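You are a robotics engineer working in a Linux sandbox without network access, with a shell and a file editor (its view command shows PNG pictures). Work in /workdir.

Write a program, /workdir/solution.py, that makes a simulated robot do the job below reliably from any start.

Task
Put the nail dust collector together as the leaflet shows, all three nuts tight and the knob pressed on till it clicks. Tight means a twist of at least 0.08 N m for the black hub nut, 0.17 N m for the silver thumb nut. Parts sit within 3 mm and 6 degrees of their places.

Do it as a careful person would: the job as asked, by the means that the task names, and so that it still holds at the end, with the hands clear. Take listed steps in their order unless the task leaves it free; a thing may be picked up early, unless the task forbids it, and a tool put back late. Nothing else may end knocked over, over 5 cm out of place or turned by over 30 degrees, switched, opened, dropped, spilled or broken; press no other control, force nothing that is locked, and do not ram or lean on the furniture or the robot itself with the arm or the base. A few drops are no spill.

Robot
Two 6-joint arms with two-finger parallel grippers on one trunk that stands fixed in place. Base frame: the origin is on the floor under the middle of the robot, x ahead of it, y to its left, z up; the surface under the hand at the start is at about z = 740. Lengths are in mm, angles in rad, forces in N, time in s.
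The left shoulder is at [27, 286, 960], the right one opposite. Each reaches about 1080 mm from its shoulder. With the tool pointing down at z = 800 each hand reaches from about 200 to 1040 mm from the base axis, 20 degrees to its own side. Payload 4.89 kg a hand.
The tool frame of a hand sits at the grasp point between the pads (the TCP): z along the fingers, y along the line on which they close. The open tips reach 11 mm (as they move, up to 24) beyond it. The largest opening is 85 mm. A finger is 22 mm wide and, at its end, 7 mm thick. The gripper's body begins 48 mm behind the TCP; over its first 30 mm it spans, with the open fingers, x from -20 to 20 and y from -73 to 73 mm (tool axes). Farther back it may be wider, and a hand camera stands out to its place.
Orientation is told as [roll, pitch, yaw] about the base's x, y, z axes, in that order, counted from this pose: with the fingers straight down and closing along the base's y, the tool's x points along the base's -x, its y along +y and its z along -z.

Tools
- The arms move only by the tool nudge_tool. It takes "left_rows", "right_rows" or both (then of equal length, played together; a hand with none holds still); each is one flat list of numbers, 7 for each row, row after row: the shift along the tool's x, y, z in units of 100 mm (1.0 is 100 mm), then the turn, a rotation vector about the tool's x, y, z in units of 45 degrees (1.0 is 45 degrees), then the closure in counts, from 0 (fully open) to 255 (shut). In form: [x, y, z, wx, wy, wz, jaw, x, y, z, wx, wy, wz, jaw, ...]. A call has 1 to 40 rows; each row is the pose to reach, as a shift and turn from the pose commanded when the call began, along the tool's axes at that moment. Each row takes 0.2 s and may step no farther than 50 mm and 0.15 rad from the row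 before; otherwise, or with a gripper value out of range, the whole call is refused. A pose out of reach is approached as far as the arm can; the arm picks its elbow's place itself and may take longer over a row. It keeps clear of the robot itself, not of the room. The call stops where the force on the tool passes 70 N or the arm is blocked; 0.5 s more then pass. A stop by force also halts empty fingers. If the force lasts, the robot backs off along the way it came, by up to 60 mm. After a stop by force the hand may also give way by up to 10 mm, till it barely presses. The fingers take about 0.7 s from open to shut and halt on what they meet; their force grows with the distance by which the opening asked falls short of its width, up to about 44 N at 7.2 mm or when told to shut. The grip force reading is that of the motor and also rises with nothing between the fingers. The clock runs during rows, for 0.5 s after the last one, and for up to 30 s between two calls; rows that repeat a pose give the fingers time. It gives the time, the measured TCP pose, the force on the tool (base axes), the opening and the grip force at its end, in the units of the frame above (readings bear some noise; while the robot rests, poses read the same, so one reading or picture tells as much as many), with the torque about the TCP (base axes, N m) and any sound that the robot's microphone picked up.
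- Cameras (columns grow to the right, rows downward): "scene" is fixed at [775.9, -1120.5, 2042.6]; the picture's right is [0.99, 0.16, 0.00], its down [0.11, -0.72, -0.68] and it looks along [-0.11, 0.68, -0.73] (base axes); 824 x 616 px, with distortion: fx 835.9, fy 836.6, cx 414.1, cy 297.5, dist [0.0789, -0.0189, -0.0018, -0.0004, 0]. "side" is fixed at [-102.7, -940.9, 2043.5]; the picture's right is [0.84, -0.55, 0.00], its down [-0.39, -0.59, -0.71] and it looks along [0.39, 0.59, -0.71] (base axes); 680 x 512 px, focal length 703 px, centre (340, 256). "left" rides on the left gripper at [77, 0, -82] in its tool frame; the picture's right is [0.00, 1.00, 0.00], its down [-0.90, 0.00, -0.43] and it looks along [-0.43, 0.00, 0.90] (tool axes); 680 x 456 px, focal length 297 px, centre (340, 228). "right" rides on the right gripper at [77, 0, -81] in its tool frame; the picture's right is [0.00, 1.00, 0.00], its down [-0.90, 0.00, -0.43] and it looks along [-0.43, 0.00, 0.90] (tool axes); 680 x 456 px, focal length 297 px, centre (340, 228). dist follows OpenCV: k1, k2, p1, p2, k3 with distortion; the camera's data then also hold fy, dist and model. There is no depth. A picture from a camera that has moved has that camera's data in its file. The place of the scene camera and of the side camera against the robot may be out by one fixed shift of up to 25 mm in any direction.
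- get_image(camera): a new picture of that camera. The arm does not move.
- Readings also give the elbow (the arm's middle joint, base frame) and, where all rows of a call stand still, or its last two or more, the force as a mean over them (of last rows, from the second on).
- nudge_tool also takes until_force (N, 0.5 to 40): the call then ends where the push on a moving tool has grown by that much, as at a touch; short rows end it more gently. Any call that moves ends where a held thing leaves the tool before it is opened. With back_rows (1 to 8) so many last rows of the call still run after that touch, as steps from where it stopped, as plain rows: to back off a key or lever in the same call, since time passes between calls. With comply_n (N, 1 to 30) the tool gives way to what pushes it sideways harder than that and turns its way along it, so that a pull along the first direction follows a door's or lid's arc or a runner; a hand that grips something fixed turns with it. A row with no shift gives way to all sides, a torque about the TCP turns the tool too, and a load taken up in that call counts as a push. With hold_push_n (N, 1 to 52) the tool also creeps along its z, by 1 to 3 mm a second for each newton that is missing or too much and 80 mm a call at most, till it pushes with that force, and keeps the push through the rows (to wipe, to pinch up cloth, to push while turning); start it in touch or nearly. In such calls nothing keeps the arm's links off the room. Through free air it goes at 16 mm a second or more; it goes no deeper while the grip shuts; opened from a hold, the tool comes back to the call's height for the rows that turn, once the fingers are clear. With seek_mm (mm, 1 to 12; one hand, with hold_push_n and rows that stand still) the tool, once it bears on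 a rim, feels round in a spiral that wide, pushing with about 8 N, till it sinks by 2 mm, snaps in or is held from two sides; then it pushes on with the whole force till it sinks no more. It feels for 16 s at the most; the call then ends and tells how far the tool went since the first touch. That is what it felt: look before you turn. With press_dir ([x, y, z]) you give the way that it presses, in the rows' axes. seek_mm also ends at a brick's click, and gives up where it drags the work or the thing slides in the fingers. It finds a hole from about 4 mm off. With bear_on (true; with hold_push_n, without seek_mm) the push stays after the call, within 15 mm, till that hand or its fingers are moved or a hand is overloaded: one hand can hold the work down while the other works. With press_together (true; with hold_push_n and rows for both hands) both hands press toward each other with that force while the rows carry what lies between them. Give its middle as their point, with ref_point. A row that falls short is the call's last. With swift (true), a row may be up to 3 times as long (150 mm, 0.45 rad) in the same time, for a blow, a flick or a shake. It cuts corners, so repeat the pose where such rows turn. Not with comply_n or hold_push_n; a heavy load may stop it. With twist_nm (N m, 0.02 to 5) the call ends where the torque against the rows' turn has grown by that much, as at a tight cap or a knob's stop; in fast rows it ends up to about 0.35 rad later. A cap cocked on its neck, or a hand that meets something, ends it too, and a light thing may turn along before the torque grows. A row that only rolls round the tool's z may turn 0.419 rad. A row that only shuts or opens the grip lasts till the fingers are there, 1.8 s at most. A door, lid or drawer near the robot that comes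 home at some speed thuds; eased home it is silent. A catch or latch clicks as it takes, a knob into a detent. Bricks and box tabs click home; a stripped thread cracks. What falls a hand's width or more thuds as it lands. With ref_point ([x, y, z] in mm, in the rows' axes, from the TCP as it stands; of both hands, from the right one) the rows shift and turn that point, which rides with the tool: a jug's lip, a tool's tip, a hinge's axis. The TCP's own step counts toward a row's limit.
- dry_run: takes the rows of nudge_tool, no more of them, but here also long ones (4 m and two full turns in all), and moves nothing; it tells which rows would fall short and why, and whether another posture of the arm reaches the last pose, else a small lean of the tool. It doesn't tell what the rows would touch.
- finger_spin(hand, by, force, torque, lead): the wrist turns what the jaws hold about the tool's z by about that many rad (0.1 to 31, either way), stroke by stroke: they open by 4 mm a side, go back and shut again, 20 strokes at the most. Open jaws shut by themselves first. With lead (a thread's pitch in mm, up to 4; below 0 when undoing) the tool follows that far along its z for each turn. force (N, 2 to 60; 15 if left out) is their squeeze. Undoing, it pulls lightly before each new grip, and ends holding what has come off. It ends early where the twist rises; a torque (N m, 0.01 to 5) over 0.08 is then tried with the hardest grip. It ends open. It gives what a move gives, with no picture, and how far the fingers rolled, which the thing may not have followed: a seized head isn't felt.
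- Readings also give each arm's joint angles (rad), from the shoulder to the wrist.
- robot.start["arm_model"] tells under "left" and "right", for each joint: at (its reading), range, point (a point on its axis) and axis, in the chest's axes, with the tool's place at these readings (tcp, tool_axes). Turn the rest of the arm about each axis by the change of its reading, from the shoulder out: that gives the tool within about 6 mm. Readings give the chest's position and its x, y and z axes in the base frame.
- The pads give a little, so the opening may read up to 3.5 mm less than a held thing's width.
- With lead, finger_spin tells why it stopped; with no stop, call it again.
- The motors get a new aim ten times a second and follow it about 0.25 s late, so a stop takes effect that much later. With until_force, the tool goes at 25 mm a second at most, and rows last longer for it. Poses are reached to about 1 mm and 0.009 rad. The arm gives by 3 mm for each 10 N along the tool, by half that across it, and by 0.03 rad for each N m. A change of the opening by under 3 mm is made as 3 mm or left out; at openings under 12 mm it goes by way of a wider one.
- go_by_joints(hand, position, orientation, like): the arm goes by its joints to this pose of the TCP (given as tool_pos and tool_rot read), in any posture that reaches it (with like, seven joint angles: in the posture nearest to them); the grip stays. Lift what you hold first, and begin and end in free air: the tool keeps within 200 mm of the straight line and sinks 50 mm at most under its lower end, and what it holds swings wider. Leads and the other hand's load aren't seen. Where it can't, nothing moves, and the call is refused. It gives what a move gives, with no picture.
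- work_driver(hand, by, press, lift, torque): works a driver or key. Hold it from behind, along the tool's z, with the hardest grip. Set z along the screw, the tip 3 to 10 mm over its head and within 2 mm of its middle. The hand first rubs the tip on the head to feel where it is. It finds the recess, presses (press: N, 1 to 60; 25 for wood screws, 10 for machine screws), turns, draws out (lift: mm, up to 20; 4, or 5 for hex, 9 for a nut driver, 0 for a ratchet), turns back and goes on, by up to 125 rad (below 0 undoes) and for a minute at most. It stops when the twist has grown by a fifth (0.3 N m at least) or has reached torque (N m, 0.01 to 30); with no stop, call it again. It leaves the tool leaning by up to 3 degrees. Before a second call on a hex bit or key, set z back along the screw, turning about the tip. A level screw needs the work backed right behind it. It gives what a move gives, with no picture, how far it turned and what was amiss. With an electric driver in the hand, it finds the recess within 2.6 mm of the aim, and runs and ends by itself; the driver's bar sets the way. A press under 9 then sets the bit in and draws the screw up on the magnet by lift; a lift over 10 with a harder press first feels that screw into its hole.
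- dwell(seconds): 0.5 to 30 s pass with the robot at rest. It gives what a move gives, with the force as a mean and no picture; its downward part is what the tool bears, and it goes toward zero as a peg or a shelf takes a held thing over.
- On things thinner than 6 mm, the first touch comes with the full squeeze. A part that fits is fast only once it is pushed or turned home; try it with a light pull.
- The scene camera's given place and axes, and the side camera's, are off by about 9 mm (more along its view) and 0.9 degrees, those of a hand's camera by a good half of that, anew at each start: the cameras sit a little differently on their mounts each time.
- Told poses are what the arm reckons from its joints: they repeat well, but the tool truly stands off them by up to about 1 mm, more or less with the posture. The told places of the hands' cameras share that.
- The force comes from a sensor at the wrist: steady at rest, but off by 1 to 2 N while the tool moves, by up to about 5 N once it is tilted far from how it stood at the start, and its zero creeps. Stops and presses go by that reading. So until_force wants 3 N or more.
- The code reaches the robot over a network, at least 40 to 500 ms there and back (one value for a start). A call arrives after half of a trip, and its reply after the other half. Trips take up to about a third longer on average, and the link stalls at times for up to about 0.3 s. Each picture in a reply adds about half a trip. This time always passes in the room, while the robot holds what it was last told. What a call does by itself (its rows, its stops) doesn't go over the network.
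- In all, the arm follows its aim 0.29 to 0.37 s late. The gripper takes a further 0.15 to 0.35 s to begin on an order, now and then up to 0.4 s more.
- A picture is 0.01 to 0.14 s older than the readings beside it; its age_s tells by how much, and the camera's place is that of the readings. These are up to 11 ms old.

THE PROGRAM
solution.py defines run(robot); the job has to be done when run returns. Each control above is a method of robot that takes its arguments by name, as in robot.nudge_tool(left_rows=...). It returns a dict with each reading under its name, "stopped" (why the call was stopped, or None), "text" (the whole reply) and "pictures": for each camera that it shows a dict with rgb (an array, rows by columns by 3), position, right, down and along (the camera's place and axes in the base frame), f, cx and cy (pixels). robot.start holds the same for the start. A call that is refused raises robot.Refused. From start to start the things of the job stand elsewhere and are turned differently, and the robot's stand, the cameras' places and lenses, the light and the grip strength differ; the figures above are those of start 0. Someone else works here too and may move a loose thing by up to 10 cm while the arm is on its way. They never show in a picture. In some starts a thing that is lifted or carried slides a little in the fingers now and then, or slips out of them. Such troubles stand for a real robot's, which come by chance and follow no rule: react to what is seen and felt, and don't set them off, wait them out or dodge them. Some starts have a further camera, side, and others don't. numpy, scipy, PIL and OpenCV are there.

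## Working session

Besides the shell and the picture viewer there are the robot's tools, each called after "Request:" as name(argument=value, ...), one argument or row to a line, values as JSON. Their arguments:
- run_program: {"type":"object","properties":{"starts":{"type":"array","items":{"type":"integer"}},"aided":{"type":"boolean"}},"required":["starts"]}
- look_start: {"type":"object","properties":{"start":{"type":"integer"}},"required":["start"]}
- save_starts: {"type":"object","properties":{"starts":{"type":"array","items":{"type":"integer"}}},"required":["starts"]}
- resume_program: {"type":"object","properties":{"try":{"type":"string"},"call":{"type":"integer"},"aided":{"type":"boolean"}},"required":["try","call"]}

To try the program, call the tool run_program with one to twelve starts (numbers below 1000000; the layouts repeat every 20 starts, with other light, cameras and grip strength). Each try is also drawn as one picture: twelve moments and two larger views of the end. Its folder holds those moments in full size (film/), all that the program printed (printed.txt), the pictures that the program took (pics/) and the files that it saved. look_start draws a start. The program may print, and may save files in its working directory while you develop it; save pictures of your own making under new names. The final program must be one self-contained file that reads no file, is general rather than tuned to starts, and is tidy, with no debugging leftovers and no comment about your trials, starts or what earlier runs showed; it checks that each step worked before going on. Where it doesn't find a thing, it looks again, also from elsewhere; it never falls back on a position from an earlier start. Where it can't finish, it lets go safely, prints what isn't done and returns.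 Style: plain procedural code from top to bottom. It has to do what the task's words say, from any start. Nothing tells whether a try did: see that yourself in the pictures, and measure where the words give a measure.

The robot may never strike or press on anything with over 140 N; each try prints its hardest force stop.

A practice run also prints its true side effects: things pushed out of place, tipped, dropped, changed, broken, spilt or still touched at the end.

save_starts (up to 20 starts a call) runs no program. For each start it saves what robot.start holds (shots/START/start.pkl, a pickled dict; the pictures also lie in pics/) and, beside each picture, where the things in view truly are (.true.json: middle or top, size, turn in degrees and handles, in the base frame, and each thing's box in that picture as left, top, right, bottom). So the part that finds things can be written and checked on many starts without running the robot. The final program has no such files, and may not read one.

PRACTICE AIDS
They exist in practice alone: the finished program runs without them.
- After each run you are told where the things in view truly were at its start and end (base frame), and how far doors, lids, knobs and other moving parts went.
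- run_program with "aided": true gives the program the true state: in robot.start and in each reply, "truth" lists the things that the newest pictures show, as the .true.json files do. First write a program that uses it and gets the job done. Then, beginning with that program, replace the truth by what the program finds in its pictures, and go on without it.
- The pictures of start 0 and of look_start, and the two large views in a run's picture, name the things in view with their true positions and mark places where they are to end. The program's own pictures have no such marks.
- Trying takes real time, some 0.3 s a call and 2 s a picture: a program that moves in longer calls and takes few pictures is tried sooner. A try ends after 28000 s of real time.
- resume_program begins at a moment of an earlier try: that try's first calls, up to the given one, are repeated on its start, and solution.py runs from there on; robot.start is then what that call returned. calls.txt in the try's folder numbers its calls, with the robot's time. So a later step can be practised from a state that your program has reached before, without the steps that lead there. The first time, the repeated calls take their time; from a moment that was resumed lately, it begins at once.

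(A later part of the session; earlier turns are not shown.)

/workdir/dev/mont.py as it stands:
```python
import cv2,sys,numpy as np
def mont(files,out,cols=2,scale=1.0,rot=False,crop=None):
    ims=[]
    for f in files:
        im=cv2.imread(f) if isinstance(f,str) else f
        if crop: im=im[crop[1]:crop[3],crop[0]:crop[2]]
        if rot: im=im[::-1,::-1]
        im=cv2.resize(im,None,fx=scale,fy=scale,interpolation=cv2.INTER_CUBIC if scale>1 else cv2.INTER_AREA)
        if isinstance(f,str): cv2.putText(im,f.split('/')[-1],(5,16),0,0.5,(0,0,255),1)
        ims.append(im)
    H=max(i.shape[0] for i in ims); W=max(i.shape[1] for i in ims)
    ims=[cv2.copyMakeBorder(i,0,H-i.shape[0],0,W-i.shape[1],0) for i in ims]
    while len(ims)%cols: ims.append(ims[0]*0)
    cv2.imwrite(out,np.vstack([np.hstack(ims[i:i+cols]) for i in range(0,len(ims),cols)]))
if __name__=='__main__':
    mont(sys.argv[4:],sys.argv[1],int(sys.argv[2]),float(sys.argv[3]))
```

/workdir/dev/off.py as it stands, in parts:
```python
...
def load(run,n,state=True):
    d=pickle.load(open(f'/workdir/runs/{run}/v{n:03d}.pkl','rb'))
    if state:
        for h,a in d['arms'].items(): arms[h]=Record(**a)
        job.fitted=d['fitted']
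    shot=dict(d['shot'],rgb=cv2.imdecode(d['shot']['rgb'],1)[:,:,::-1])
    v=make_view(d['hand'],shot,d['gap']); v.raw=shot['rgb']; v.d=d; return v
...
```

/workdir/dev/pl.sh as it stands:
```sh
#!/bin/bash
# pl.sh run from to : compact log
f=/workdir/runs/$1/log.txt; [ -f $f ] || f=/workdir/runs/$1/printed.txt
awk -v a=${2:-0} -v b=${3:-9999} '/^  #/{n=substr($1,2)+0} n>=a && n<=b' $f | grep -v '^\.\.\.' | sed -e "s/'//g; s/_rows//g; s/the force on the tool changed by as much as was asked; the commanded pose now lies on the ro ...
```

```bash
cd /workdir && dev/pl.sh 006_start14 6 200 200 | grep -v look | grep -v '{right: 1r}'| grep -v ': 12r' | sed 's/ w\[[^]]*\]//'
```

```text
 #6 t6.1 {left: 2r} p[600.1 289.8 949.2] e[0.1 -0.2 -0.8] F[0.3,0.0,0.3] M[-0.01,0.07,0.0] g85.1/0.1
 #7 t9.9 {left: 16r} p[599.1 95.1 888.4] e[0.21 -0. -0.87] F[-0.1,0.1,0.0] M[0.0,0.0,0.0] g85.1/0.1
 #9 t13.4 {left: 13r} p[533.9 131.9 894.] e[0.04 0.19 0.09] F[0.2,-0.4,-0.7] M[0.12,-0.01,0.01] g85.1/0.0
 #11 t17.3 {left: 15r} p[599.5 96.6 889.2] e[0.04 -0.34 -0.07] F[0.6,0.3,0.0] M[-0.03,0.12,-0.01] g85.1/0.1
 #13 t20.1 {left: 10r} p[612.3 98.4 878.8] e[0.07 -0.25 -0.17] F[0.5,0.3,0.1] M[-0.05,0.1,0.0] g85.1/0.1
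view [628.15 107.51 745.46] yaw -85.8 tilt 0.2 0.9125000238418579
view [616.51 101.77 739.7] yaw -85.9 tilt 0.1 0.9029411673545837
view [625.53 88.26 745.29] yaw -85.8 tilt 0.2 0.9114658832550049
view [618.04 94.67 746.49] yaw -85.8 tilt 0.1 0.9771241545677185
1.032546250311115 [1.63 6.54 8.26 -0. -0. -0. 0.03 0.5 0.]
calib left [626.56 98.05 740.85] yaw -85.6 tilt 0.0 0.9242880344390869 [1.96 6.88 7.51] [-2.44 -1.33 -3.52]
 #15 t23.2 {left: 9r} p[742.24 363.15 885.5] e[0.21 0.15 -0.58] F[0.2,-0.2,-0.4] M[-0.01,0.08,-0.01] g85.1/0.0
 #17 t24.7 {left: 3r} p[735.64 362.85 823.5] e[-0.36 -0.15 0.5] F[0.1,0.0,0.4] M[0.01,0.03,0.01] g85.1/0.0
PART [735.45 362.71 749.92] yaw -90.2 tilt 0.0 0.8105175495147705
 #19 t26.6 {left: 2r} p[735.44 361.95 809.9] e[-0.02 -0.74 0.34] F[-0.1,0.0,-0.2] M[0.01,0.03,0.0] g28.1/0.0
 #20 t28.1 {left: 4r} p[735.44 362.05 784.6] e[-0.02 -0.64 0.04] F[-0.1,0.1,-0.2] M[0.01,0.01,0.01] g28.1/0.1
 #21 t29.4 {left: 1r} p[735.34 362.05 784.7] e[-0.12 -0.64 0.14] F[-0.1,-0.2,0.0] M[-0.06,-0.02,-0.02] g12.2/30.3
 #22 t30.5 {left: 2r} p[735.54 361.95 799.1] e[0.08 -0.74 -0.46] F[0.2,0.1,-1.5] M[0.01,0.06,-0.02] g12.2/29.5
 #23 t31.8 {left: 3r} p[735.04 362.45 885.9] e[-0.42 -0.24 0.9] F[0.2,-0.1,-1.2] M[0.04,0.05,-0.01] g12.2/29.9
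HELD [-0.11 0.58 34.79] -> [0.37 0.05 34.24] [-0.54 1.18 1.06] 0.7540106773376465
 #25 t34.5 {left: 9r} p[627.94 97.65 877.9] e[1.03 -0.33 -0.73] F[0.1,-0.5,-1.0] M[0.1,0.04,-0.01] g12.2/30.2
HOUSING [626.05 98.22 740.84] yaw -85.6 tilt 0.0 0.23197993636131287
 #27 t35.7 {left: 2r} p[626.94 97.55 867.3] e[0.03 -0.43 0.67] F[0.2,0.0,-0.6] M[-0.01,0.04,-0.02] g12.2/30.2
OVER [0.79 -0.12 91.61] yaw -0.1 tilt 0.2 0.8128342032432556
err [0.2 0.79 -0.]
 #29 t37.5 {left: 15r,until_force: 5} p[627.14 98.35 862.4] e[0.03 -0.42 36.27] F[-0.1,-0.1,-1.5] M[0.04,0.05,-0.02] g12.2/30.0 stopped in row 5 : TOUCH
LEFT 33.7695951546109
 #31 t56.9 {left: 3r,hold_push_n: 10,seek_mm: 3} p[621.04 96.65 828.8] e[-6.1 -1.7 -33.6] F[7.3,0.0,5.3] M[0.13,0.12,-0.26] g12.2/30.3 the left tool went since the first touch: [-6.1,-1.3,
LEFT 0.1695951546108745
 #33 t59.5 {left: 1r} p[620.94 96.65 828.8] e[-0.1 0. 0.] F[0.4,-0.2,-0.4] M[0.04,0.07,-0.01] g25.1/0.1
 #34 t60.5 {left: 2r} p[618.24 96.55 845.4] e[-2.8 -0.1 -3.4] F[0.7,-0.1,-0.5] M[0.04,0.1,0.0] g25.1/0.0
 #35 t62.0 {left: 4r} p[618.74 96.65 895.5] e[-2.3 0. -3.3] F[0.3,-0.4,-0.3] M[0.09,0.07,-0.01] g85.1/0.0
SEATED [0.99 0.82 54.64] yaw -0.6 tilt 0.5 0.6168084144592285
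HOUSING [626.32 96.65 740.79] yaw -86.7 tilt 0.0 0.45514240860939026
 #37 t65.7 {left: 14r} p[529.34 438.05 882.5] e[-6.5 -0.98 -1.58] F[-0.2,-0.2,0.5] M[0.0,-0.02,-0.02] g85.1/0.0
 #39 t67.2 {left: 3r} p[535.24 444.55 821.2] e[0.24 -0.45 0.2] F[0.2,0.3,-0.1] M[-0.03,0.04,-0.01] g85.1/0.0
PART [534.96 445.28 749.77] yaw 7.5 tilt 0.0 0.9378109574317932
 #41 t69.1 {left: 2r} p[535.04 445.55 805.7] e[0.08 0.26 -0.71] F[0.1,-0.3,0.0] M[0.05,0.05,-0.01] g28.1/0.0
 #42 t70.6 {left: 4r} p[535.04 445.55 780.7] e[0.08 0.26 -0.71] F[-0.3,-0.2,0.1] M[0.03,-0.03,0.0] g28.1/0.0
 #43 t71.9 {left: 1r} p[535.04 445.55 780.8] e[0.08 0.26 -0.61] F[0.1,0.0,0.1] M[0.04,0.01,0.0] g12.2/29.9
 #44 t73.0 {left: 2r} p[534.54 445.35 796.1] e[-0.42 0.06 -0.31] F[0.2,-0.1,-2.2] M[0.02,0.05,-0.02] g12.2/29.8
 #45 t74.3 {left: 3r} p[534.74 445.35 884.9] e[-0.22 0.06 -0.1] F[0.5,-0.4,-1.8] M[0.07,0.09,-0.01] g12.2/29.7
HELD [-0.26 -0.05 31.03] -> [-0.46 0.1 30.38] [-0.03 -0.5 -1.68] 0.9071428775787354
 #47 t77.9 {left: 14r} p[625.94 97.95 874.4] e[-0.15 -0.05 -0.47] F[0.1,-0.2,-1.5] M[0.05,0.02,-0.02] g12.2/29.7
HOUSING [626.17 99.41 740.86] yaw -85.0 tilt 0.0 0.39429834485054016
 #49 t79.2 {left: 2r} p[625.94 98.45 863.] e[-0.15 0.45 0.13] F[0.6,-0.3,-1.6] M[0.05,0.1,0.01] g12.2/30.0
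OVER [-0.42 -1. 91.41] yaw 179.9 tilt 0.2 0.8428571224212646
err [0.43 -0.14 -0.]
 #51 t80.7 {left: 8r,until_force: 5} p[626.04 97.55 860.3] e[-0.47 -0.3 17.93] F[-0.3,0.1,1.0] M[-0.09,0.07,0.1] g12.2/30.1 stopped in row 4 : TOUCH
LEFT 15.426437449648574
 #53 t86.6 {left: 3r,hold_push_n: 10,seek_mm: 3} p[622.64 95.55 846.4] e[-3.4 -2. -13.9] F[-0.1,0.0,-0.1] M[-0.02,-0.06,0.01] g12.2/29.4 the left tool went since the first touch: [-3.3,-1
LEFT 1.526437449648597
 #55 t88.1 {left: 1r} p[622.54 95.55 846.4] e[-0.1 0. 0.] F[0.1,0.1,0.1] M[0.0,0.04,0.01] g25.5/0.1
 #56 t89.2 {left: 2r} p[622.94 95.85 866.4] e[0.3 0.3 0.] F[-0.1,-0.1,-0.5] M[0.02,0.01,-0.02] g25.5/0.1
 #57 t91.3 {left: 4r} p[622.94 95.95 916.2] e[0.3 0.4 -0.2] F[-0.1,-0.3,-0.6] M[0.05,0.01,-0.01] g85.1/0.1
SEATED [1.91 -3.6 74.54] yaw 179.4 tilt 0.1 0.843137264251709
HOUSING [626.6 97.57 740.78] yaw -86.0 tilt 0.0 0.4324324429035187
 #59 t94.1 {left: 9r} p[480.54 420.05 999.7] e[0.54 0.05 -0.3] F[0.3,-0.9,-0.3] M[0.13,0.08,-0.01] g85.1/0.1
 #60 t95.0 {left: 1r} p[480.44 420.25 999.7] e[0.44 0.25 -0.3] F[0.2,-0.5,0.2] M[0.1,0.05,-0.02] g85.1/0.0
 #61 t96.1 {right: 2r} p[480.6 -419.9 949.] e[0.6 0.1 -1.] F[0.3,-0.3,-0.1] M[0.05,0.05,0.0] g85.1/0.0
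 #62 t100.0 {right: 16r} p[598.7 97.2 887.8] e[-0.19 0.27 -1.47] F[0.3,-0.9,0.1] M[0.14,0.02,0.01] g85.1/0.1
 #64 t103.5 {right: 13r} p[533.6 60.1 893.4] e[-0.26 -0.22 -0.51] F[2.7,0.5,0.1] M[-0.07,0.36,0.03] g85.1/0.0
 #66 t107.3 {right: 15r} p[598.9 95.3 888.2] e[-0.56 0.22 -1.07] F[0.6,-0.5,0.4] M[0.06,0.08,0.0] g85.1/0.0
 #68 t110.2 {right: 10r} p[611.9 93.2 877.9] e[-0.33 -0.17 -1.07] F[-0.6,-0.8,-0.3] M[0.12,-0.06,-0.03] g85.1/0.2
view [619.5 97.85 733.11] yaw -86.3 tilt 0.8 0.8793774247169495
view [627.03 102.75 734.81] yaw -86.1 tilt 0.3 0.724252462387085
view [627.96 95.12 733.03] yaw -86.4 tilt 0.6 0.8468125462532043
view [625.29 98.43 733.86] yaw -87.3 tilt 1.6 0.6197718381881714
7.344738308177668 [-1.75 -0.46 -7.76 -0. -0.01 -0. 1.27 -2.37 -0.01]
calib right [623.42 96.36 740.72] yaw -86.6 tilt 0.0 0.770382821559906 [-2.1 -0.61 -8.57] [-3.7 -6.58 1.37]
 #70 t113.4 {right: 10r} p[636.85 -217.78 821.42] e[0.3 -0.78 -0.44] F[-0.6,-0.3,-0.3] M[0.06,-0.09,0.01] g85.1/0.1
 #72 t114.8 {right: 3r} p[615.85 -216.38 817.12] e[-0.15 0.62 0.12] F[0.7,0.2,-0.4] M[-0.03,0.09,-0.01] g85.1/0.1
PART [617.34 -216.46 746.84] yaw -18.0 tilt 0.0 0.7013129591941833
 #74 t116.7 {right: 2r} p[617.05 -216.08 799.82] e[-0.29 0.38 -0.29] F[0.2,-0.4,0.5] M[0.05,0.02,0.01] g36.9/0.0
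 #75 t118.2 {right: 4r} p[617.05 -216.08 774.72] e[-0.29 0.38 -0.39] F[0.3,-0.1,0.0] M[0.02,0.03,0.0] g36.9/0.0
 #77 t120.6 {right: 2r} p[617.05 -216.18 789.42] e[-0.29 0.28 -0.69] F[0.6,-0.2,0.0] M[0.04,0.09,-0.01] g24.3/30.0
 #78 t122.1 {right: 4r} p[617.15 -216.18 885.02] e[-0.19 0.28 0.02] F[0.7,0.0,-0.2] M[0.0,0.09,-0.01] g24.3/29.8
HELD [-0.4 -0.33 27.88] -> [-0.89 0.48 27.99] [6.17 11.55 0.] 0.9272727370262146
 #80 t125.7 {right: 14r} p[628.15 17.02 871.22] e[-0.21 0. -0.4] F[0.2,-0.3,0.3] M[0.04,0.02,0.0] g24.3/29.7
HOUSING [623.76 96.73 740.45] yaw -86.6 tilt 0.1 0.7456868886947632
 #82 t127.0 {right: 2r} p[628.55 17.02 860.22] e[0.19 0. 0.6] F[0.6,-0.1,0.3] M[0.02,0.09,0.0] g24.3/29.7
OVER [78.91 0.23 91.34] yaw 154.3 tilt 0.3 0.9636363387107849
err [-0.29 0.19 -0.]
 #84 t128.9 {right: 4r,until_force: 5} p[628.65 17.12 854.52] e[0.58 -0.09 4.9] F[0.3,-0.3,1.3] M[0.03,0.07,0.0] g24.3/29.9 stopped in row 4 : TOUCH
LEFT 2.4006551970309147
 #86 t131.6 {right: 9r,twist_nm: 0.08} p[628.65 17.12 854.32] e[0. 0. -0.2] F[0.5,-0.2,0.1] M[0.07,0.11,0.0] g24.3/29.5
STROKE 0 0.5877547484724918 None
NUT [79.48 0.73 87.06] yaw 154.5 tilt 2.2 0.8703703880310059 H [622.7 95.42 740.78] yaw -86.2 tilt 0.0 0.5259585380554199
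 #91 t142.4 {right: 11r,twist_nm: 0.08} p[628.75 18.52 853.72] e[0.1 1.4 -0.21] F[0.0,2.4,0.2] M[0.09,0.05,0.02] g23.9/14.7
STROKE 1 1.2883458953025444 None
 #95 t152.2 {right: 11r,twist_nm: 0.08} p[628.45 17.92 852.32] e[-0.2 0.8 -0.91] F[0.2,3.2,0.6] M[0.06,0.04,0.02] g24.7/17.9
STROKE 2 1.988944681547581 None
NUT [79.56 0.61 81.48] yaw 86.6 tilt 1.7 0.9298245906829834 H [624.38 93.68 740.66] yaw -86.8 tilt 0.0 0.5556866526603699
 #100 t162.5 {right: 11r,twist_nm: 0.08} p[628.75 18.22 852.02] e[0.1 1.1 -0.51] F[-0.4,3.2,-0.4] M[0.15,0.15,0.02] g24.3/16.8
STROKE 3 2.689694983320726 None
 #104 t173.1 {right: 11r,twist_nm: 0.08} p[627.85 17.12 851.42] e[-0.8 0. -0.41] F[0.7,-0.5,0.5] M[0.06,0.14,0.0] g24.3/16.1
STROKE 4 3.389167430045959 None
NUT [79.65 0.42 79.81] yaw 86.6 tilt 1.7 0.9285714030265808 H [624.33 93.71 740.68] yaw -86.8 tilt 0.0 0.5057255029678345
 #109 t183.3 {right: 11r,twist_nm: 0.08} p[628.05 17.42 850.82] e[-0.6 0.3 -0.31] F[0.6,1.0,0.2] M[0.09,0.15,0.03] g24.7/17.3
STROKE 5 4.090078000860351 None
 #113 t192.8 {right: 11r,twist_nm: 0.08} p[628.45 17.72 849.62] e[-0.2 0.6 -0.81] F[1.0,2.2,0.5] M[0.15,0.12,0.02] g24.3/16.9
STROKE 6 4.791140087199522 None
NUT [79.74 0.24 78.01] yaw 86.6 tilt 1.2 0.9285714030265808 H [624.32 93.96 740.66] yaw -86.8 tilt 0.0 0.5687310099601746
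 #118 t203.3 {right: 11r,twist_nm: 0.08} p[628.05 17.42 849.02] e[-0.6 0.3 -0.71] F[-0.1,2.1,0.0] M[0.06,0.13,0.01] g24.3/16.3
STROKE 7 5.490771529928847 None
 #122 t212.7 {right: 11r,twist_nm: 0.08} p[627.85 17.92 848.52] e[-0.8 0.8 -0.51] F[0.2,0.0,0.6] M[0.05,0.07,-0.02] g24.7/17.3 stopped in row 11 : the torque grew by the amount asked; the 
STROKE 8 6.034439085999605 stopped in row 11 : the torque grew by the amount asked; the commanded pose is now the measured one
NUT [79.81 0.6 76.93] yaw 86.6 tilt 1.5 0.8551834225654602 H [625.22 94.28 741.] yaw -87.3 tilt 0.0 0.5850030779838562
 #125 t215.3 dwell {seconds: 0.5} p[627.85 17.92 848.52] e[0. 0. 0.] F[0.9,0.1,0.2] M[-0.02,0.12,0.0] g33.1/0.0
 #126 t218.2 {right: 7r} p[628.05 17.92 848.62] e[0.2 0. 0.1] F[1.0,-0.4,-0.2] M[-0.02,0.08,0.02] g24.7/30.1
 #127 t219.3 dwell {seconds: 0.5} p[628.05 17.92 848.62] e[0.2 0. 0.1] F[0.9,-0.4,-0.1] M[-0.04,0.05,0.02] g24.7/29.5
 #129 t220.5 {right: 2r} p[628.05 17.92 848.62] e[0.2 0. 0.1] F[0.8,-0.4,0.4] M[0.05,0.11,0.02] g24.7/29.6
TWIST 0 0.941063001186459 [0.05 0.11 0.02]
 #130 t221.6 {right: 2r} p[628.05 17.92 848.62] e[0.2 0. 0.1] F[0.3,-0.1,-0.1] M[0.01,0.03,0.03] g24.7/29.8
TWIST 1 0.8810810010933686 [0.01 0.03 0.03]
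 #131 t222.7 {right: 2r} p[628.15 17.92 848.62] e[0.3 0. 0.1] F[0.6,0.1,-0.1] M[-0.03,0.08,0.02] g24.7/29.6
TWIST 2 0.8200810010933686 [-0.03 0.08 0.02]
 #132 t223.8 {right: 2r} p[628.15 17.92 848.52] e[0.3 0. 0.] F[0.7,0.2,0.1] M[-0.02,0.09,0.03] g24.7/29.7
TWIST 3 0.7650990026563214 [-0.02 0.09 0.03]
 #133 t224.9 {right: 2r} p[628.15 17.82 848.52] e[0.3 -0.1 0.] F[0.7,-0.1,0.1] M[0.01,0.09,0.02] g24.7/29.2
TWIST 4 0.7040900017848414 [0.01 0.09 0.02]
 #134 t226.0 {right: 2r} p[628.15 17.82 848.52] e[0.3 -0.1 0.] F[0.5,-0.2,-0.2] M[0.01,0.08,0.02] g24.7/29.6
TWIST 5 0.6400990026563214 [0.01 0.08 0.02]
 #135 t227.1 {right: 2r} p[628.25 17.82 848.52] e[0.4 -0.1 0.] F[0.8,0.0,-0.1] M[-0.02,0.12,0.02] g24.7/29.9
TWIST 6 0.5810900017848414 [-0.02 0.12 0.02]
 #136 t228.2 {right: 2r} p[628.25 17.82 848.52] e[0.4 -0.1 0.] F[1.1,-0.2,-0.3] M[0.03,0.15,0.03] g24.7/29.8
TWIST 7 0.5200990026563214 [0.03 0.15 0.03]
 #137 t229.3 {right: 2r} p[628.25 17.82 848.52] e[0.4 -0.1 0.] F[1.0,0.0,0.0] M[-0.01,0.15,0.02] g24.7/30.1
TWIST 8 0.4610990026563214 [-0.01 0.15 0.02]
 #138 t230.4 {right: 2r} p[628.25 17.82 848.52] e[0.4 -0.1 0.] F[0.3,-0.1,0.0] M[0.07,0.08,0.0] g24.7/29.8
TWIST 9 0.4000770024768076 [0.07 0.08 0.]
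 #139 t231.5 {right: 2r} p[628.25 17.82 848.52] e[0.4 -0.1 0.] F[1.0,0.5,0.3] M[-0.02,0.17,0.01] g24.7/29.6
TWIST 10 0.34008400334600347 [-0.02 0.17 0.01]
 #140 t232.6 {right: 2r} p[628.15 17.72 848.52] e[0.3 -0.2 0.] F[0.4,0.1,0.5] M[0.05,0.11,0.01] g24.7/29.6
TWIST 11 0.281 [0.05 0.11 0.01]
H [624.09 95. 740.82] yaw -86.7 tilt 0.1 0.7763323187828064
 #143 t235.1 {right: 2r} p[627.95 17.62 868.32] e[-0.2 -0.1 -0.2] F[0.6,0.2,-0.4] M[-0.02,0.08,-0.01] g35.0/0.1
 #144 t237.2 {right: 4r} p[627.95 17.42 918.52] e[-0.2 -0.3 0.] F[0.9,0.1,-0.3] M[-0.01,0.13,0.0] g84.7/0.1
SEATED [79.1 0.26 75.06] yaw 86.6 tilt 0.7 0.8521297574043274
HOUSING [623.5 94.92 740.58] yaw -86.8 tilt 0.1 0.837630569934845
real 1278.7406060695648
```

```bash
cd /workdir && dev/pl.sh 006_start3 14 200 200 | grep -v look | sed 's/ w\[[^]]*\]//'; echo; dev/pl.sh 006_start2 24 48 200 | grep -v look | sed 's/ w\[[^]]*\]//'
```

```text
view [669.28 21.38 744.51] yaw 4.1 tilt 0.2 0.9715189933776855
view [664.83 21.45 742.64] yaw 4.2 tilt 0.1 0.9058823585510254
view [667.45 25.86 744.28] yaw 4.1 tilt 0.4 0.9810126423835754
view [666.08 23.7 744.73] yaw 4.1 tilt 0.3 0.9654088020324707
1.0217129395432494 [1.65 0.3 4.87 -0. -0.01 0. 0.39 0.48 -0.]
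calib right [668.41 23.59 741.03] yaw 3.7 tilt 0.0 0.9534883499145508 [1.75 0.8 3.98] [-1.52 -6.69 4.84]
 #15 t27.4 {right: 10r} p[602.93 -285.51 825.22] e[0.38 -0.51 0.35] F[0.2,-0.6,0.2] M[0.07,-0.02,0.03] g85.1/0.1
 #17 t29.4 {right: 3r} p[581.63 -284.61 820.02] e[-0.37 0.39 0.02] F[0.1,0.4,-0.2] M[-0.05,-0.01,0.01] g85.1/0.1
PART [582.42 -284.08 748.57] yaw 96.0 tilt 0.0 0.8961039185523987
 #19 t31.9 {right: 2r} p[582.73 -284.61 804.32] e[0.31 -0.52 -0.45] F[0.0,0.8,0.5] M[-0.11,-0.04,0.02] g38.1/0.1
 #20 t33.7 {right: 4r} p[582.73 -284.41 779.42] e[0.31 -0.32 -0.35] F[0.0,0.0,0.3] M[-0.01,-0.03,-0.01] g38.1/0.0
 #21 t35.2 {right: 1r} p[582.73 -284.41 779.62] e[0.31 -0.32 -0.15] F[-0.1,0.3,0.8] M[-0.05,-0.03,0.0] g25.6/45.9
 #22 t36.5 {right: 2r} p[582.43 -284.21 793.82] e[0.01 -0.12 -0.95] F[-0.1,0.4,-0.8] M[-0.06,-0.02,-0.01] g25.6/45.4
 #23 t38.3 {right: 4r} p[582.53 -284.41 884.72] e[0.11 -0.32 -0.28] F[0.4,0.5,-0.4] M[-0.08,0.06,0.0] g25.6/45.7
HELD [0.37 0.26 31.05] -> [0.18 -0.06 30.77] [-3.43 14.21 0.03] 0.9678473472595215
 #25 t42.5 {right: 14r} p[741.43 -70.21 849.72] e[0.28 -0.19 -0.33] F[0.0,0.5,-0.2] M[-0.07,-0.05,-0.01] g25.6/45.5
HOUSING [667.69 24.34 741.24] yaw 3.7 tilt 0.0 0.89673912525177
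 #27 t44.3 {right: 2r} p[740.63 -70.21 837.92] e[-0.52 -0.19 -0.13] F[-0.2,0.3,0.0] M[-0.06,-0.03,0.0] g25.6/45.9
OVER [66.39 -98.26 66.01] yaw 5.8 tilt 0.4 0.8378385901451111
err [0.16 0.14 -0.]
 #29 t46.9 {right: 6r,until_force: 5} p[740.93 -69.71 827.22] e[-0.38 0.17 3.67] F[-0.1,0.2,0.7] M[-0.04,-0.01,0.02] g25.6/45.7 stopped in row 6 : TOUCH
LEFT 1.1702109022262448
 #31 t48.5 {right: 1r} p[740.83 -69.71 827.22] e[-0.1 0. 1.5] F[-0.8,-0.1,4.1] M[-0.04,0.03,0.02] g25.6/45.6
 #32 t49.6 {right: 1r} p[740.83 -69.71 827.22] e[-0.1 0. 3.] F[-1.5,-0.6,6.0] M[-0.03,0.03,0.02] g25.6/46.3
 #33 t50.8 {right: 1r} p[740.83 -69.71 827.12] e[-0.1 0. 4.4] F[-2.1,-0.5,8.1] M[-0.07,0.04,0.01] g25.6/46.5
 #34 t51.9 {right: 1r} p[740.83 -69.71 827.12] e[-0.1 0. 5.9] F[-3.0,-1.1,11.9] M[-0.06,0.08,0.04] g25.6/46.2
 #35 t53.0 {right: 1r} p[740.83 -69.71 827.12] e[-0.1 0. 7.4] F[-3.5,-1.4,14.0] M[-0.07,0.1,0.03] g25.6/46.1
 #36 t54.2 {right: 1r} p[740.83 -69.71 827.12] e[-0.1 0. 8.9] F[-4.5,-1.7,17.9] M[-0.09,0.12,0.02] g25.6/45.4
 #37 t55.3 {right: 1r} p[740.83 -69.71 827.02] e[-0.1 0. 10.3] F[-5.0,-2.0,19.8] M[-0.1,0.16,0.02] g25.6/45.9
 #38 t56.5 {right: 1r} p[740.83 -69.71 827.02] e[-0.1 0. 11.8] F[-6.0,-2.6,23.8] M[-0.09,0.18,0.03] g25.6/45.7
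 #39 t57.6 {right: 1r} p[740.83 -69.71 827.02] e[-0.1 0. 13.3] F[-6.7,-2.8,25.6] M[-0.1,0.17,0.03] g25.6/46.5
 #40 t58.8 {right: 1r} p[740.43 -69.81 825.92] e[-0.5 -0.1 13.7] F[-7.5,-3.2,27.4] M[-0.09,0.23,-0.01] g25.6/45.9 heard: snap
 #41 t59.9 {right: 1r} p[740.43 -69.81 825.92] e[-0.5 -0.1 15.2] F[-9.7,-2.4,29.8] M[-0.14,0.26,0.0] g25.6/46.1
 #42 t61.0 {right: 1r} p[740.43 -69.91 825.92] e[-0.5 -0.2 16.7] F[-10.9,-2.9,33.4] M[-0.13,0.29,0.01] g25.6/45.3
 #44 t62.7 {right: 1r} p[740.43 -69.91 825.92] e[0. 0. 0.] F[-0.2,0.5,0.5] M[-0.06,-0.06,0.01] g25.6/45.8
 #45 t64.2 {right: 1r} p[740.33 -69.91 825.92] e[-0.1 0. 0.] F[0.4,0.4,-0.8] M[-0.06,0.03,0.03] g35.2/0.1
 #46 t65.6 {right: 2r} p[740.43 -69.81 845.52] e[0. 0.1 -0.4] F[0.0,0.5,-0.4] M[-0.04,-0.02,-0.01] g35.2/0.1
 #47 t68.0 {right: 4r} p[740.63 -69.91 895.82] e[0.2 0. -0.1] F[0.2,0.7,-0.4] M[-0.13,0.01,0.0] g85.1/0.0
SEATED [66.41 -97.43 52.85] yaw 6.0 tilt 0.7 1.0
HOUSING [668.1 24.41 740.99] yaw 3.9 tilt 0.0 0.8967636227607727
 #49 t71.5 {right: 6r} p[784.03 -235.31 841.42] e[1.03 0.25 0.55] F[0.5,0.1,-0.2] M[0.0,0.05,0.01] g85.1/0.0
 #51 t74.4 {right: 3r} p[782.83 -215.31 835.12] e[-0.17 -0.31 -0.88] F[0.2,0.3,-0.4] M[-0.05,0.0,0.02] g85.1/0.1
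PART [783.51 -214.17 748.76] yaw -89.9 tilt 0.0 0.9457831382751465
 #53 t76.9 {right: 2r} p[782.83 -214.41 815.02] e[-0.68 -0.24 0.27] F[0.4,-0.1,0.0] M[0.02,0.04,0.03] g51.2/0.0
 #54 t78.7 {right: 4r} p[782.83 -214.11 790.12] e[-0.68 0.06 0.37] F[0.1,0.4,0.1] M[-0.07,0.01,0.04] g51.2/0.1
 #55 t81.3 {right: 1r} p[782.93 -214.11 790.32] e[-0.58 0.06 0.57] F[0.2,0.5,0.1] M[-0.07,0.02,0.02] g38.7/45.0
 #56 t82.6 {right: 2r} p[783.23 -214.31 804.62] e[-0.28 -0.14 -0.13] F[0.2,0.3,-0.4] M[-0.04,0.02,-0.02] g38.7/45.4
 #57 t84.2 {right: 3r} p[783.03 -214.21 885.92] e[-0.48 -0.04 0.92] F[0.4,0.3,-0.9] M[-0.04,0.03,-0.01] g38.7/45.3
HELD [-0.06 0.41 41.56] -> [0.16 -0.03 41.09] [-6.15 -5.35 1.5] 1.0
 #59 t88.5 {right: 15r} p[650.53 -75.11 850.32] e[-0.11 -0.13 -0.18] F[-0.3,0.3,-0.1] M[-0.04,-0.04,0.02] g38.7/45.6
HOUSING [668.39 24.55 741.23] yaw 3.6 tilt 0.1 0.6297338008880615
 #61 t90.3 {right: 2r} p[650.73 -74.91 838.02] e[0.09 0.07 -0.48] F[0.3,0.4,-0.2] M[-0.07,0.02,0.0] g38.7/45.6
OVER [-23.99 -97.75 55.72] yaw 0.3 tilt 0.5 0.9516128897666931
err [-0.07 -0.26 -0.]
 #63 t93.0 {right: 5r,until_force: 5} p[650.83 -74.91 829.32] e[0.26 0.32 2.32] F[-0.3,0.1,0.7] M[-0.01,-0.06,0.0] g38.7/45.3 stopped in row 5 : TOUCH
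LEFT -0.1806207296606317
 #65 t95.0 {right: 1r} p[650.83 -74.91 829.42] e[0. 0. 0.1] F[0.0,0.2,0.1] M[-0.02,-0.01,0.0] g44.8/0.0
 #66 t96.3 {right: 2r} p[650.93 -74.81 849.72] e[0.1 0.1 0.4] F[0.1,0.6,-0.1] M[-0.09,-0.01,0.0] g44.8/0.1
 #67 t98.1 {right: 4r} p[650.33 -75.11 899.22] e[-0.5 -0.2 -0.1] F[0.3,0.2,-0.7] M[-0.04,0.02,0.01] g84.8/0.2
SEATED [-23.71 -98.04 47.77] yaw -0.7 tilt 2.2 0.773809552192688
HOUSING [668.54 24.36 741.] yaw 3.8 tilt 0.0 0.7701805233955383
real 311.02377462387085

HELD [0.02 -0.27 30.75] -> [-0.17 -0.05 30.55] [7.72 10.05 0.05] 0.8960801362991333
 #25 t35.7 {right: 13r} p[610.02 191.24 849.64] e[-0.62 -0.04 1.08] F[0.2,-0.5,0.2] M[0.06,0.03,0.0] g25.4/42.5
HOUSING [646.11 77.62 740.16] yaw 163.2 tilt 0.0 0.9148064255714417
 #27 t37.0 {right: 2r} p[610.12 191.04 836.74] e[-0.52 -0.24 0.18] F[0.1,0.0,0.6] M[-0.01,0.02,0.01] g25.4/42.7
OVER [67.06 -97.54 66.11] yaw 104.0 tilt 0.5 0.8780487775802612
err [0.71 0.29 -0.]
 #29 t39.2 {right: 6r,until_force: 5} p[610.82 191.14 825.84] e[-0.53 -0.43 3.78] F[-0.2,-0.3,1.0] M[-0.01,-0.01,0.01] g25.4/42.9 stopped in row 6 : TOUCH
LEFT 1.2805718525864904
 #31 t40.2 {right: 1r} p[610.82 191.04 825.74] e[0. -0.1 1.4] F[-0.8,-1.1,4.3] M[0.03,0.02,0.01] g25.4/43.0
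 #32 t41.2 {right: 1r} p[610.82 191.04 825.74] e[0. -0.1 2.9] F[-1.3,-1.4,6.0] M[0.0,0.02,0.01] g25.4/42.7
 #33 t42.1 {right: 1r} p[610.92 191.04 825.74] e[0.1 -0.1 4.4] F[-1.7,-2.1,8.1] M[0.03,0.04,0.0] g25.4/42.9
 #34 t43.1 {right: 1r} p[610.92 191.04 825.64] e[0.1 -0.1 5.8] F[-2.1,-2.8,11.7] M[0.0,0.11,0.0] g25.4/42.8
 #35 t44.0 {right: 1r} p[610.92 191.04 825.64] e[0.1 -0.1 7.3] F[-2.7,-3.1,14.0] M[-0.07,0.13,0.01] g25.4/42.7
 #36 t44.9 {right: 1r} p[610.92 191.04 825.64] e[0.1 -0.1 8.8] F[-3.5,-3.9,17.6] M[-0.07,0.16,0.0] g25.4/42.8
 #37 t45.8 {right: 1r} p[610.92 191.04 825.64] e[0.1 -0.1 10.3] F[-4.3,-4.1,19.4] M[-0.11,0.11,0.01] g25.4/43.0
 #38 t46.7 {right: 1r} p[610.92 191.04 825.54] e[0.1 -0.1 11.7] F[-4.9,-4.8,23.1] M[-0.15,0.17,0.0] g25.4/42.5
 #39 t47.6 {right: 1r} p[610.92 191.04 825.54] e[0.1 -0.1 13.2] F[-5.5,-5.2,25.2] M[-0.16,0.17,0.01] g25.4/42.7
 #40 t48.5 {right: 1r} p[610.92 191.04 825.34] e[0.1 -0.1 14.5] F[-6.2,-6.3,28.5] M[-0.12,0.17,0.0] g25.4/42.9
 #41 t49.4 {right: 1r} p[610.82 191.14 823.94] e[0. 0. 14.6] F[-6.7,-6.7,28.2] M[-0.09,0.15,0.0] g25.4/42.5 heard: snap
 #42 t50.3 {right: 1r} p[610.92 191.24 823.54] e[0.1 0.1 15.7] F[-6.7,-6.5,29.8] M[-0.1,0.16,-0.01] g25.4/43.1
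 #44 t51.4 {right: 1r} p[610.92 191.34 823.44] e[0. 0.1 -0.1] F[-0.7,-0.2,0.8] M[0.06,-0.15,-0.01] g25.4/42.7
 #45 t52.7 {right: 1r} p[610.92 191.34 823.54] e[0. 0. 0.1] F[-0.3,-0.4,0.2] M[0.06,-0.03,0.0] g35.1/0.0
 #46 t53.8 {right: 2r} p[610.82 191.04 843.24] e[-0.1 -0.3 -0.2] F[0.5,-0.5,-0.3] M[0.06,0.08,-0.01] g35.1/0.1
 #47 t55.9 {right: 4r} p[610.82 191.24 893.04] e[-0.1 -0.1 -0.4] F[0.2,-0.1,-0.1] M[0.01,0.05,-0.01] g85.0/0.1
SEATED [66.24 -97.81 53.27] yaw 103.9 tilt 0.6 1.0
HOUSING [646.23 77.85 740.07] yaw 163.2 tilt 0.0 0.9094339609146118
```

```bash
cd /workdir && dev/pl.sh 006_start9 12 90 200 | grep -v 'look\|[0-9]r} p' | sed 's/ w\[[^]]*\]//'; cat > dev/t4.py <<'E'
exec(open('/workdir/dev/off.py').read())
mont([load('006_start14',n).raw[:,:,::-1].copy() for n in (24,26,28,30,48,52)],'dev/m1.png',3,1)
E
python3 dev/t4.py
```

```text
view [658.78 -10.83 735.8] yaw 100.8 tilt 0.1 0.9085366129875183
view [662.79 -5.9 737.26] yaw 100.6 tilt 0.2 0.908823549747467
view [653.47 -2.6 735.47] yaw 100.8 tilt 0.1 0.9484848380088806
view [657.66 -2.37 735.15] yaw 100.8 tilt 0.2 0.9460317492485046
0.7269287220818228 [-3.7 -1.94 -5.39 -0. -0. 0.01 -0.07 1.17 -0.01]
calib left [656.14 -6.52 740.26] yaw 100.6 tilt 0.0 0.914699137210846 [-3.71 -1.63 -5.59] [-1.58 -0.37 2.45]
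PART [784.81 256.14 749.3] yaw -91.4 tilt 0.0 0.8602153658866882
HELD [0.74 -0.62 34.59] -> [0.41 -0.2 34.44] [-0.2 1.97 2.33] 0.7603648900985718
HOUSING [655.87 -7. 740.28] yaw 100.7 tilt 0.0 0.1717834770679474
OVER [0.67 0.31 91.37] yaw 179.9 tilt 1.0 0.20587225258350372
err [0.42 -0.41 -0.]
 #29 t44.1 {left: 15r,until_force: 5} p[656.89 -6.77 837.8] e[-0.06 0.19 12.45] F[0.4,0.1,1.1] M[-0.02,0.05,0.01] g0.0/33.0 stopped in row 13 : TOUCH
LEFT 9.946406663911944
 #31 t61.9 {left: 3r,hold_push_n: 10,seek_mm: 3} p[657.99 -6.67 837.7] e[1.1 0.1 -0.1] F[-1.2,1.8,7.3] M[0.02,0.11,-0.03] g0.0/32.8 the left tool went since the first touch: [1.4,0.0,0.0]
LEFT 9.846406663911921
SEATED [-0.93 -0.5 54.86] yaw -179.9 tilt 0.2 0.8843830823898315
HOUSING [656.17 -6.83 740.3] yaw 100.7 tilt 0.0 0.6184210777282715
PART [597.79 292.03 749.18] yaw -115.5 tilt 0.0 0.923275351524353
HELD [-0.09 0.09 32.02] -> [0.01 0.08 31.3] [1.4 -1.76 2.52] 0.8840867280960083
HOUSING [655.68 -7.18 740.28] yaw 100.7 tilt 0.0 0.7711648941040039
OVER [0.18 1.17 91.24] yaw -179.8 tilt 0.2 0.8517341017723083
err [0.4 0.31 -0.]
 #51 t87.7 {left: 8r,until_force: 5} p[656.39 -6.37 847.1] e[-0.13 -0.08 4.32] F[0.5,-0.7,0.3] M[-0.06,0.04,0.03] g11.9/44.9 stopped in row 8 : TOUCH
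LEFT 1.8153979209968156
SEATED [-0.14 0.17 74.73] yaw -179.8 tilt 0.4 0.9271844625473022
HOUSING [655.58 -6.65 740.29] yaw 100.7 tilt 0.0 0.7513797879219055
view [665.8 -11.2 739.1] yaw 101.4 tilt 2.1 0.6088842153549194
view [660.75 -29.3 739.7] yaw 100.4 tilt 1.4 0.5176554918289185
view [658.92 0.94 738.36] yaw 101.1 tilt 2.3 0.5879279375076294
view [660.1 1.03 737.63] yaw 101.1 tilt 1.0 0.6380636692047119
60.134435567284584 [9.49 7.66 2.76 0. -0.05 0.2 3.59 -6.6 -0.2]
calib right [662.46 -3.99 739.98] yaw 96.8 tilt 0.0 0.3657388985157013 [-2.36 7.36 2.58] [10.58 5.07 90.42]
PART [685.51 -295.72 750.5] yaw 96.0 tilt 0.0 0.5794770121574402
HELD [0.14 0.47 27.89] -> [0.56 0.82 28.16] [3.71 -4.21 0.03] 0.20576626062393188
HOUSING [660.78 -3.99 739.71] yaw 96.8 tilt 0.0 0.5090508460998535
OVER [78.92 0.12 91.65] yaw 85.3 tilt 0.2 0.28857871890068054
err [0.08 0.33 -0.]
 #82 t134.8 {right: 4r,until_force: 5} p[654.24 74.51 854.68] e[0.15 -0.68 5.82] F[0.0,-0.4,0.3] M[0.04,0.0,-0.01] g24.9/44.3 stopped in row 4 : TOUCH
LEFT 3.3212070699148626
 #84 t147.6 {right: 3r,hold_push_n: 10,seek_mm: 3} p[663.74 72.31 847.48] e[9.5 -2.2 -7.2] F[-0.3,-0.2,1.6] M[0.02,-0.11,0.02] g24.9/45.0 the right tool went since the first touch: [9.5,-2.
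LEFT -3.878792930085183
 #86 t151.0 {right: 9r,twist_nm: 0.08} p[663.74 72.21 847.28] e[0. -0.1 -0.2] F[-0.2,-0.3,0.3] M[0.04,-0.04,0.0] g24.4/45.1
STROKE 0 0.58902671400395 None
NUT [78.61 -0.07 83.96] yaw 85.5 tilt 0.2 0.15555556118488312 H [660.63 -3.7 739.98] yaw 95.2 tilt 0.0 0.24409061670303345
```

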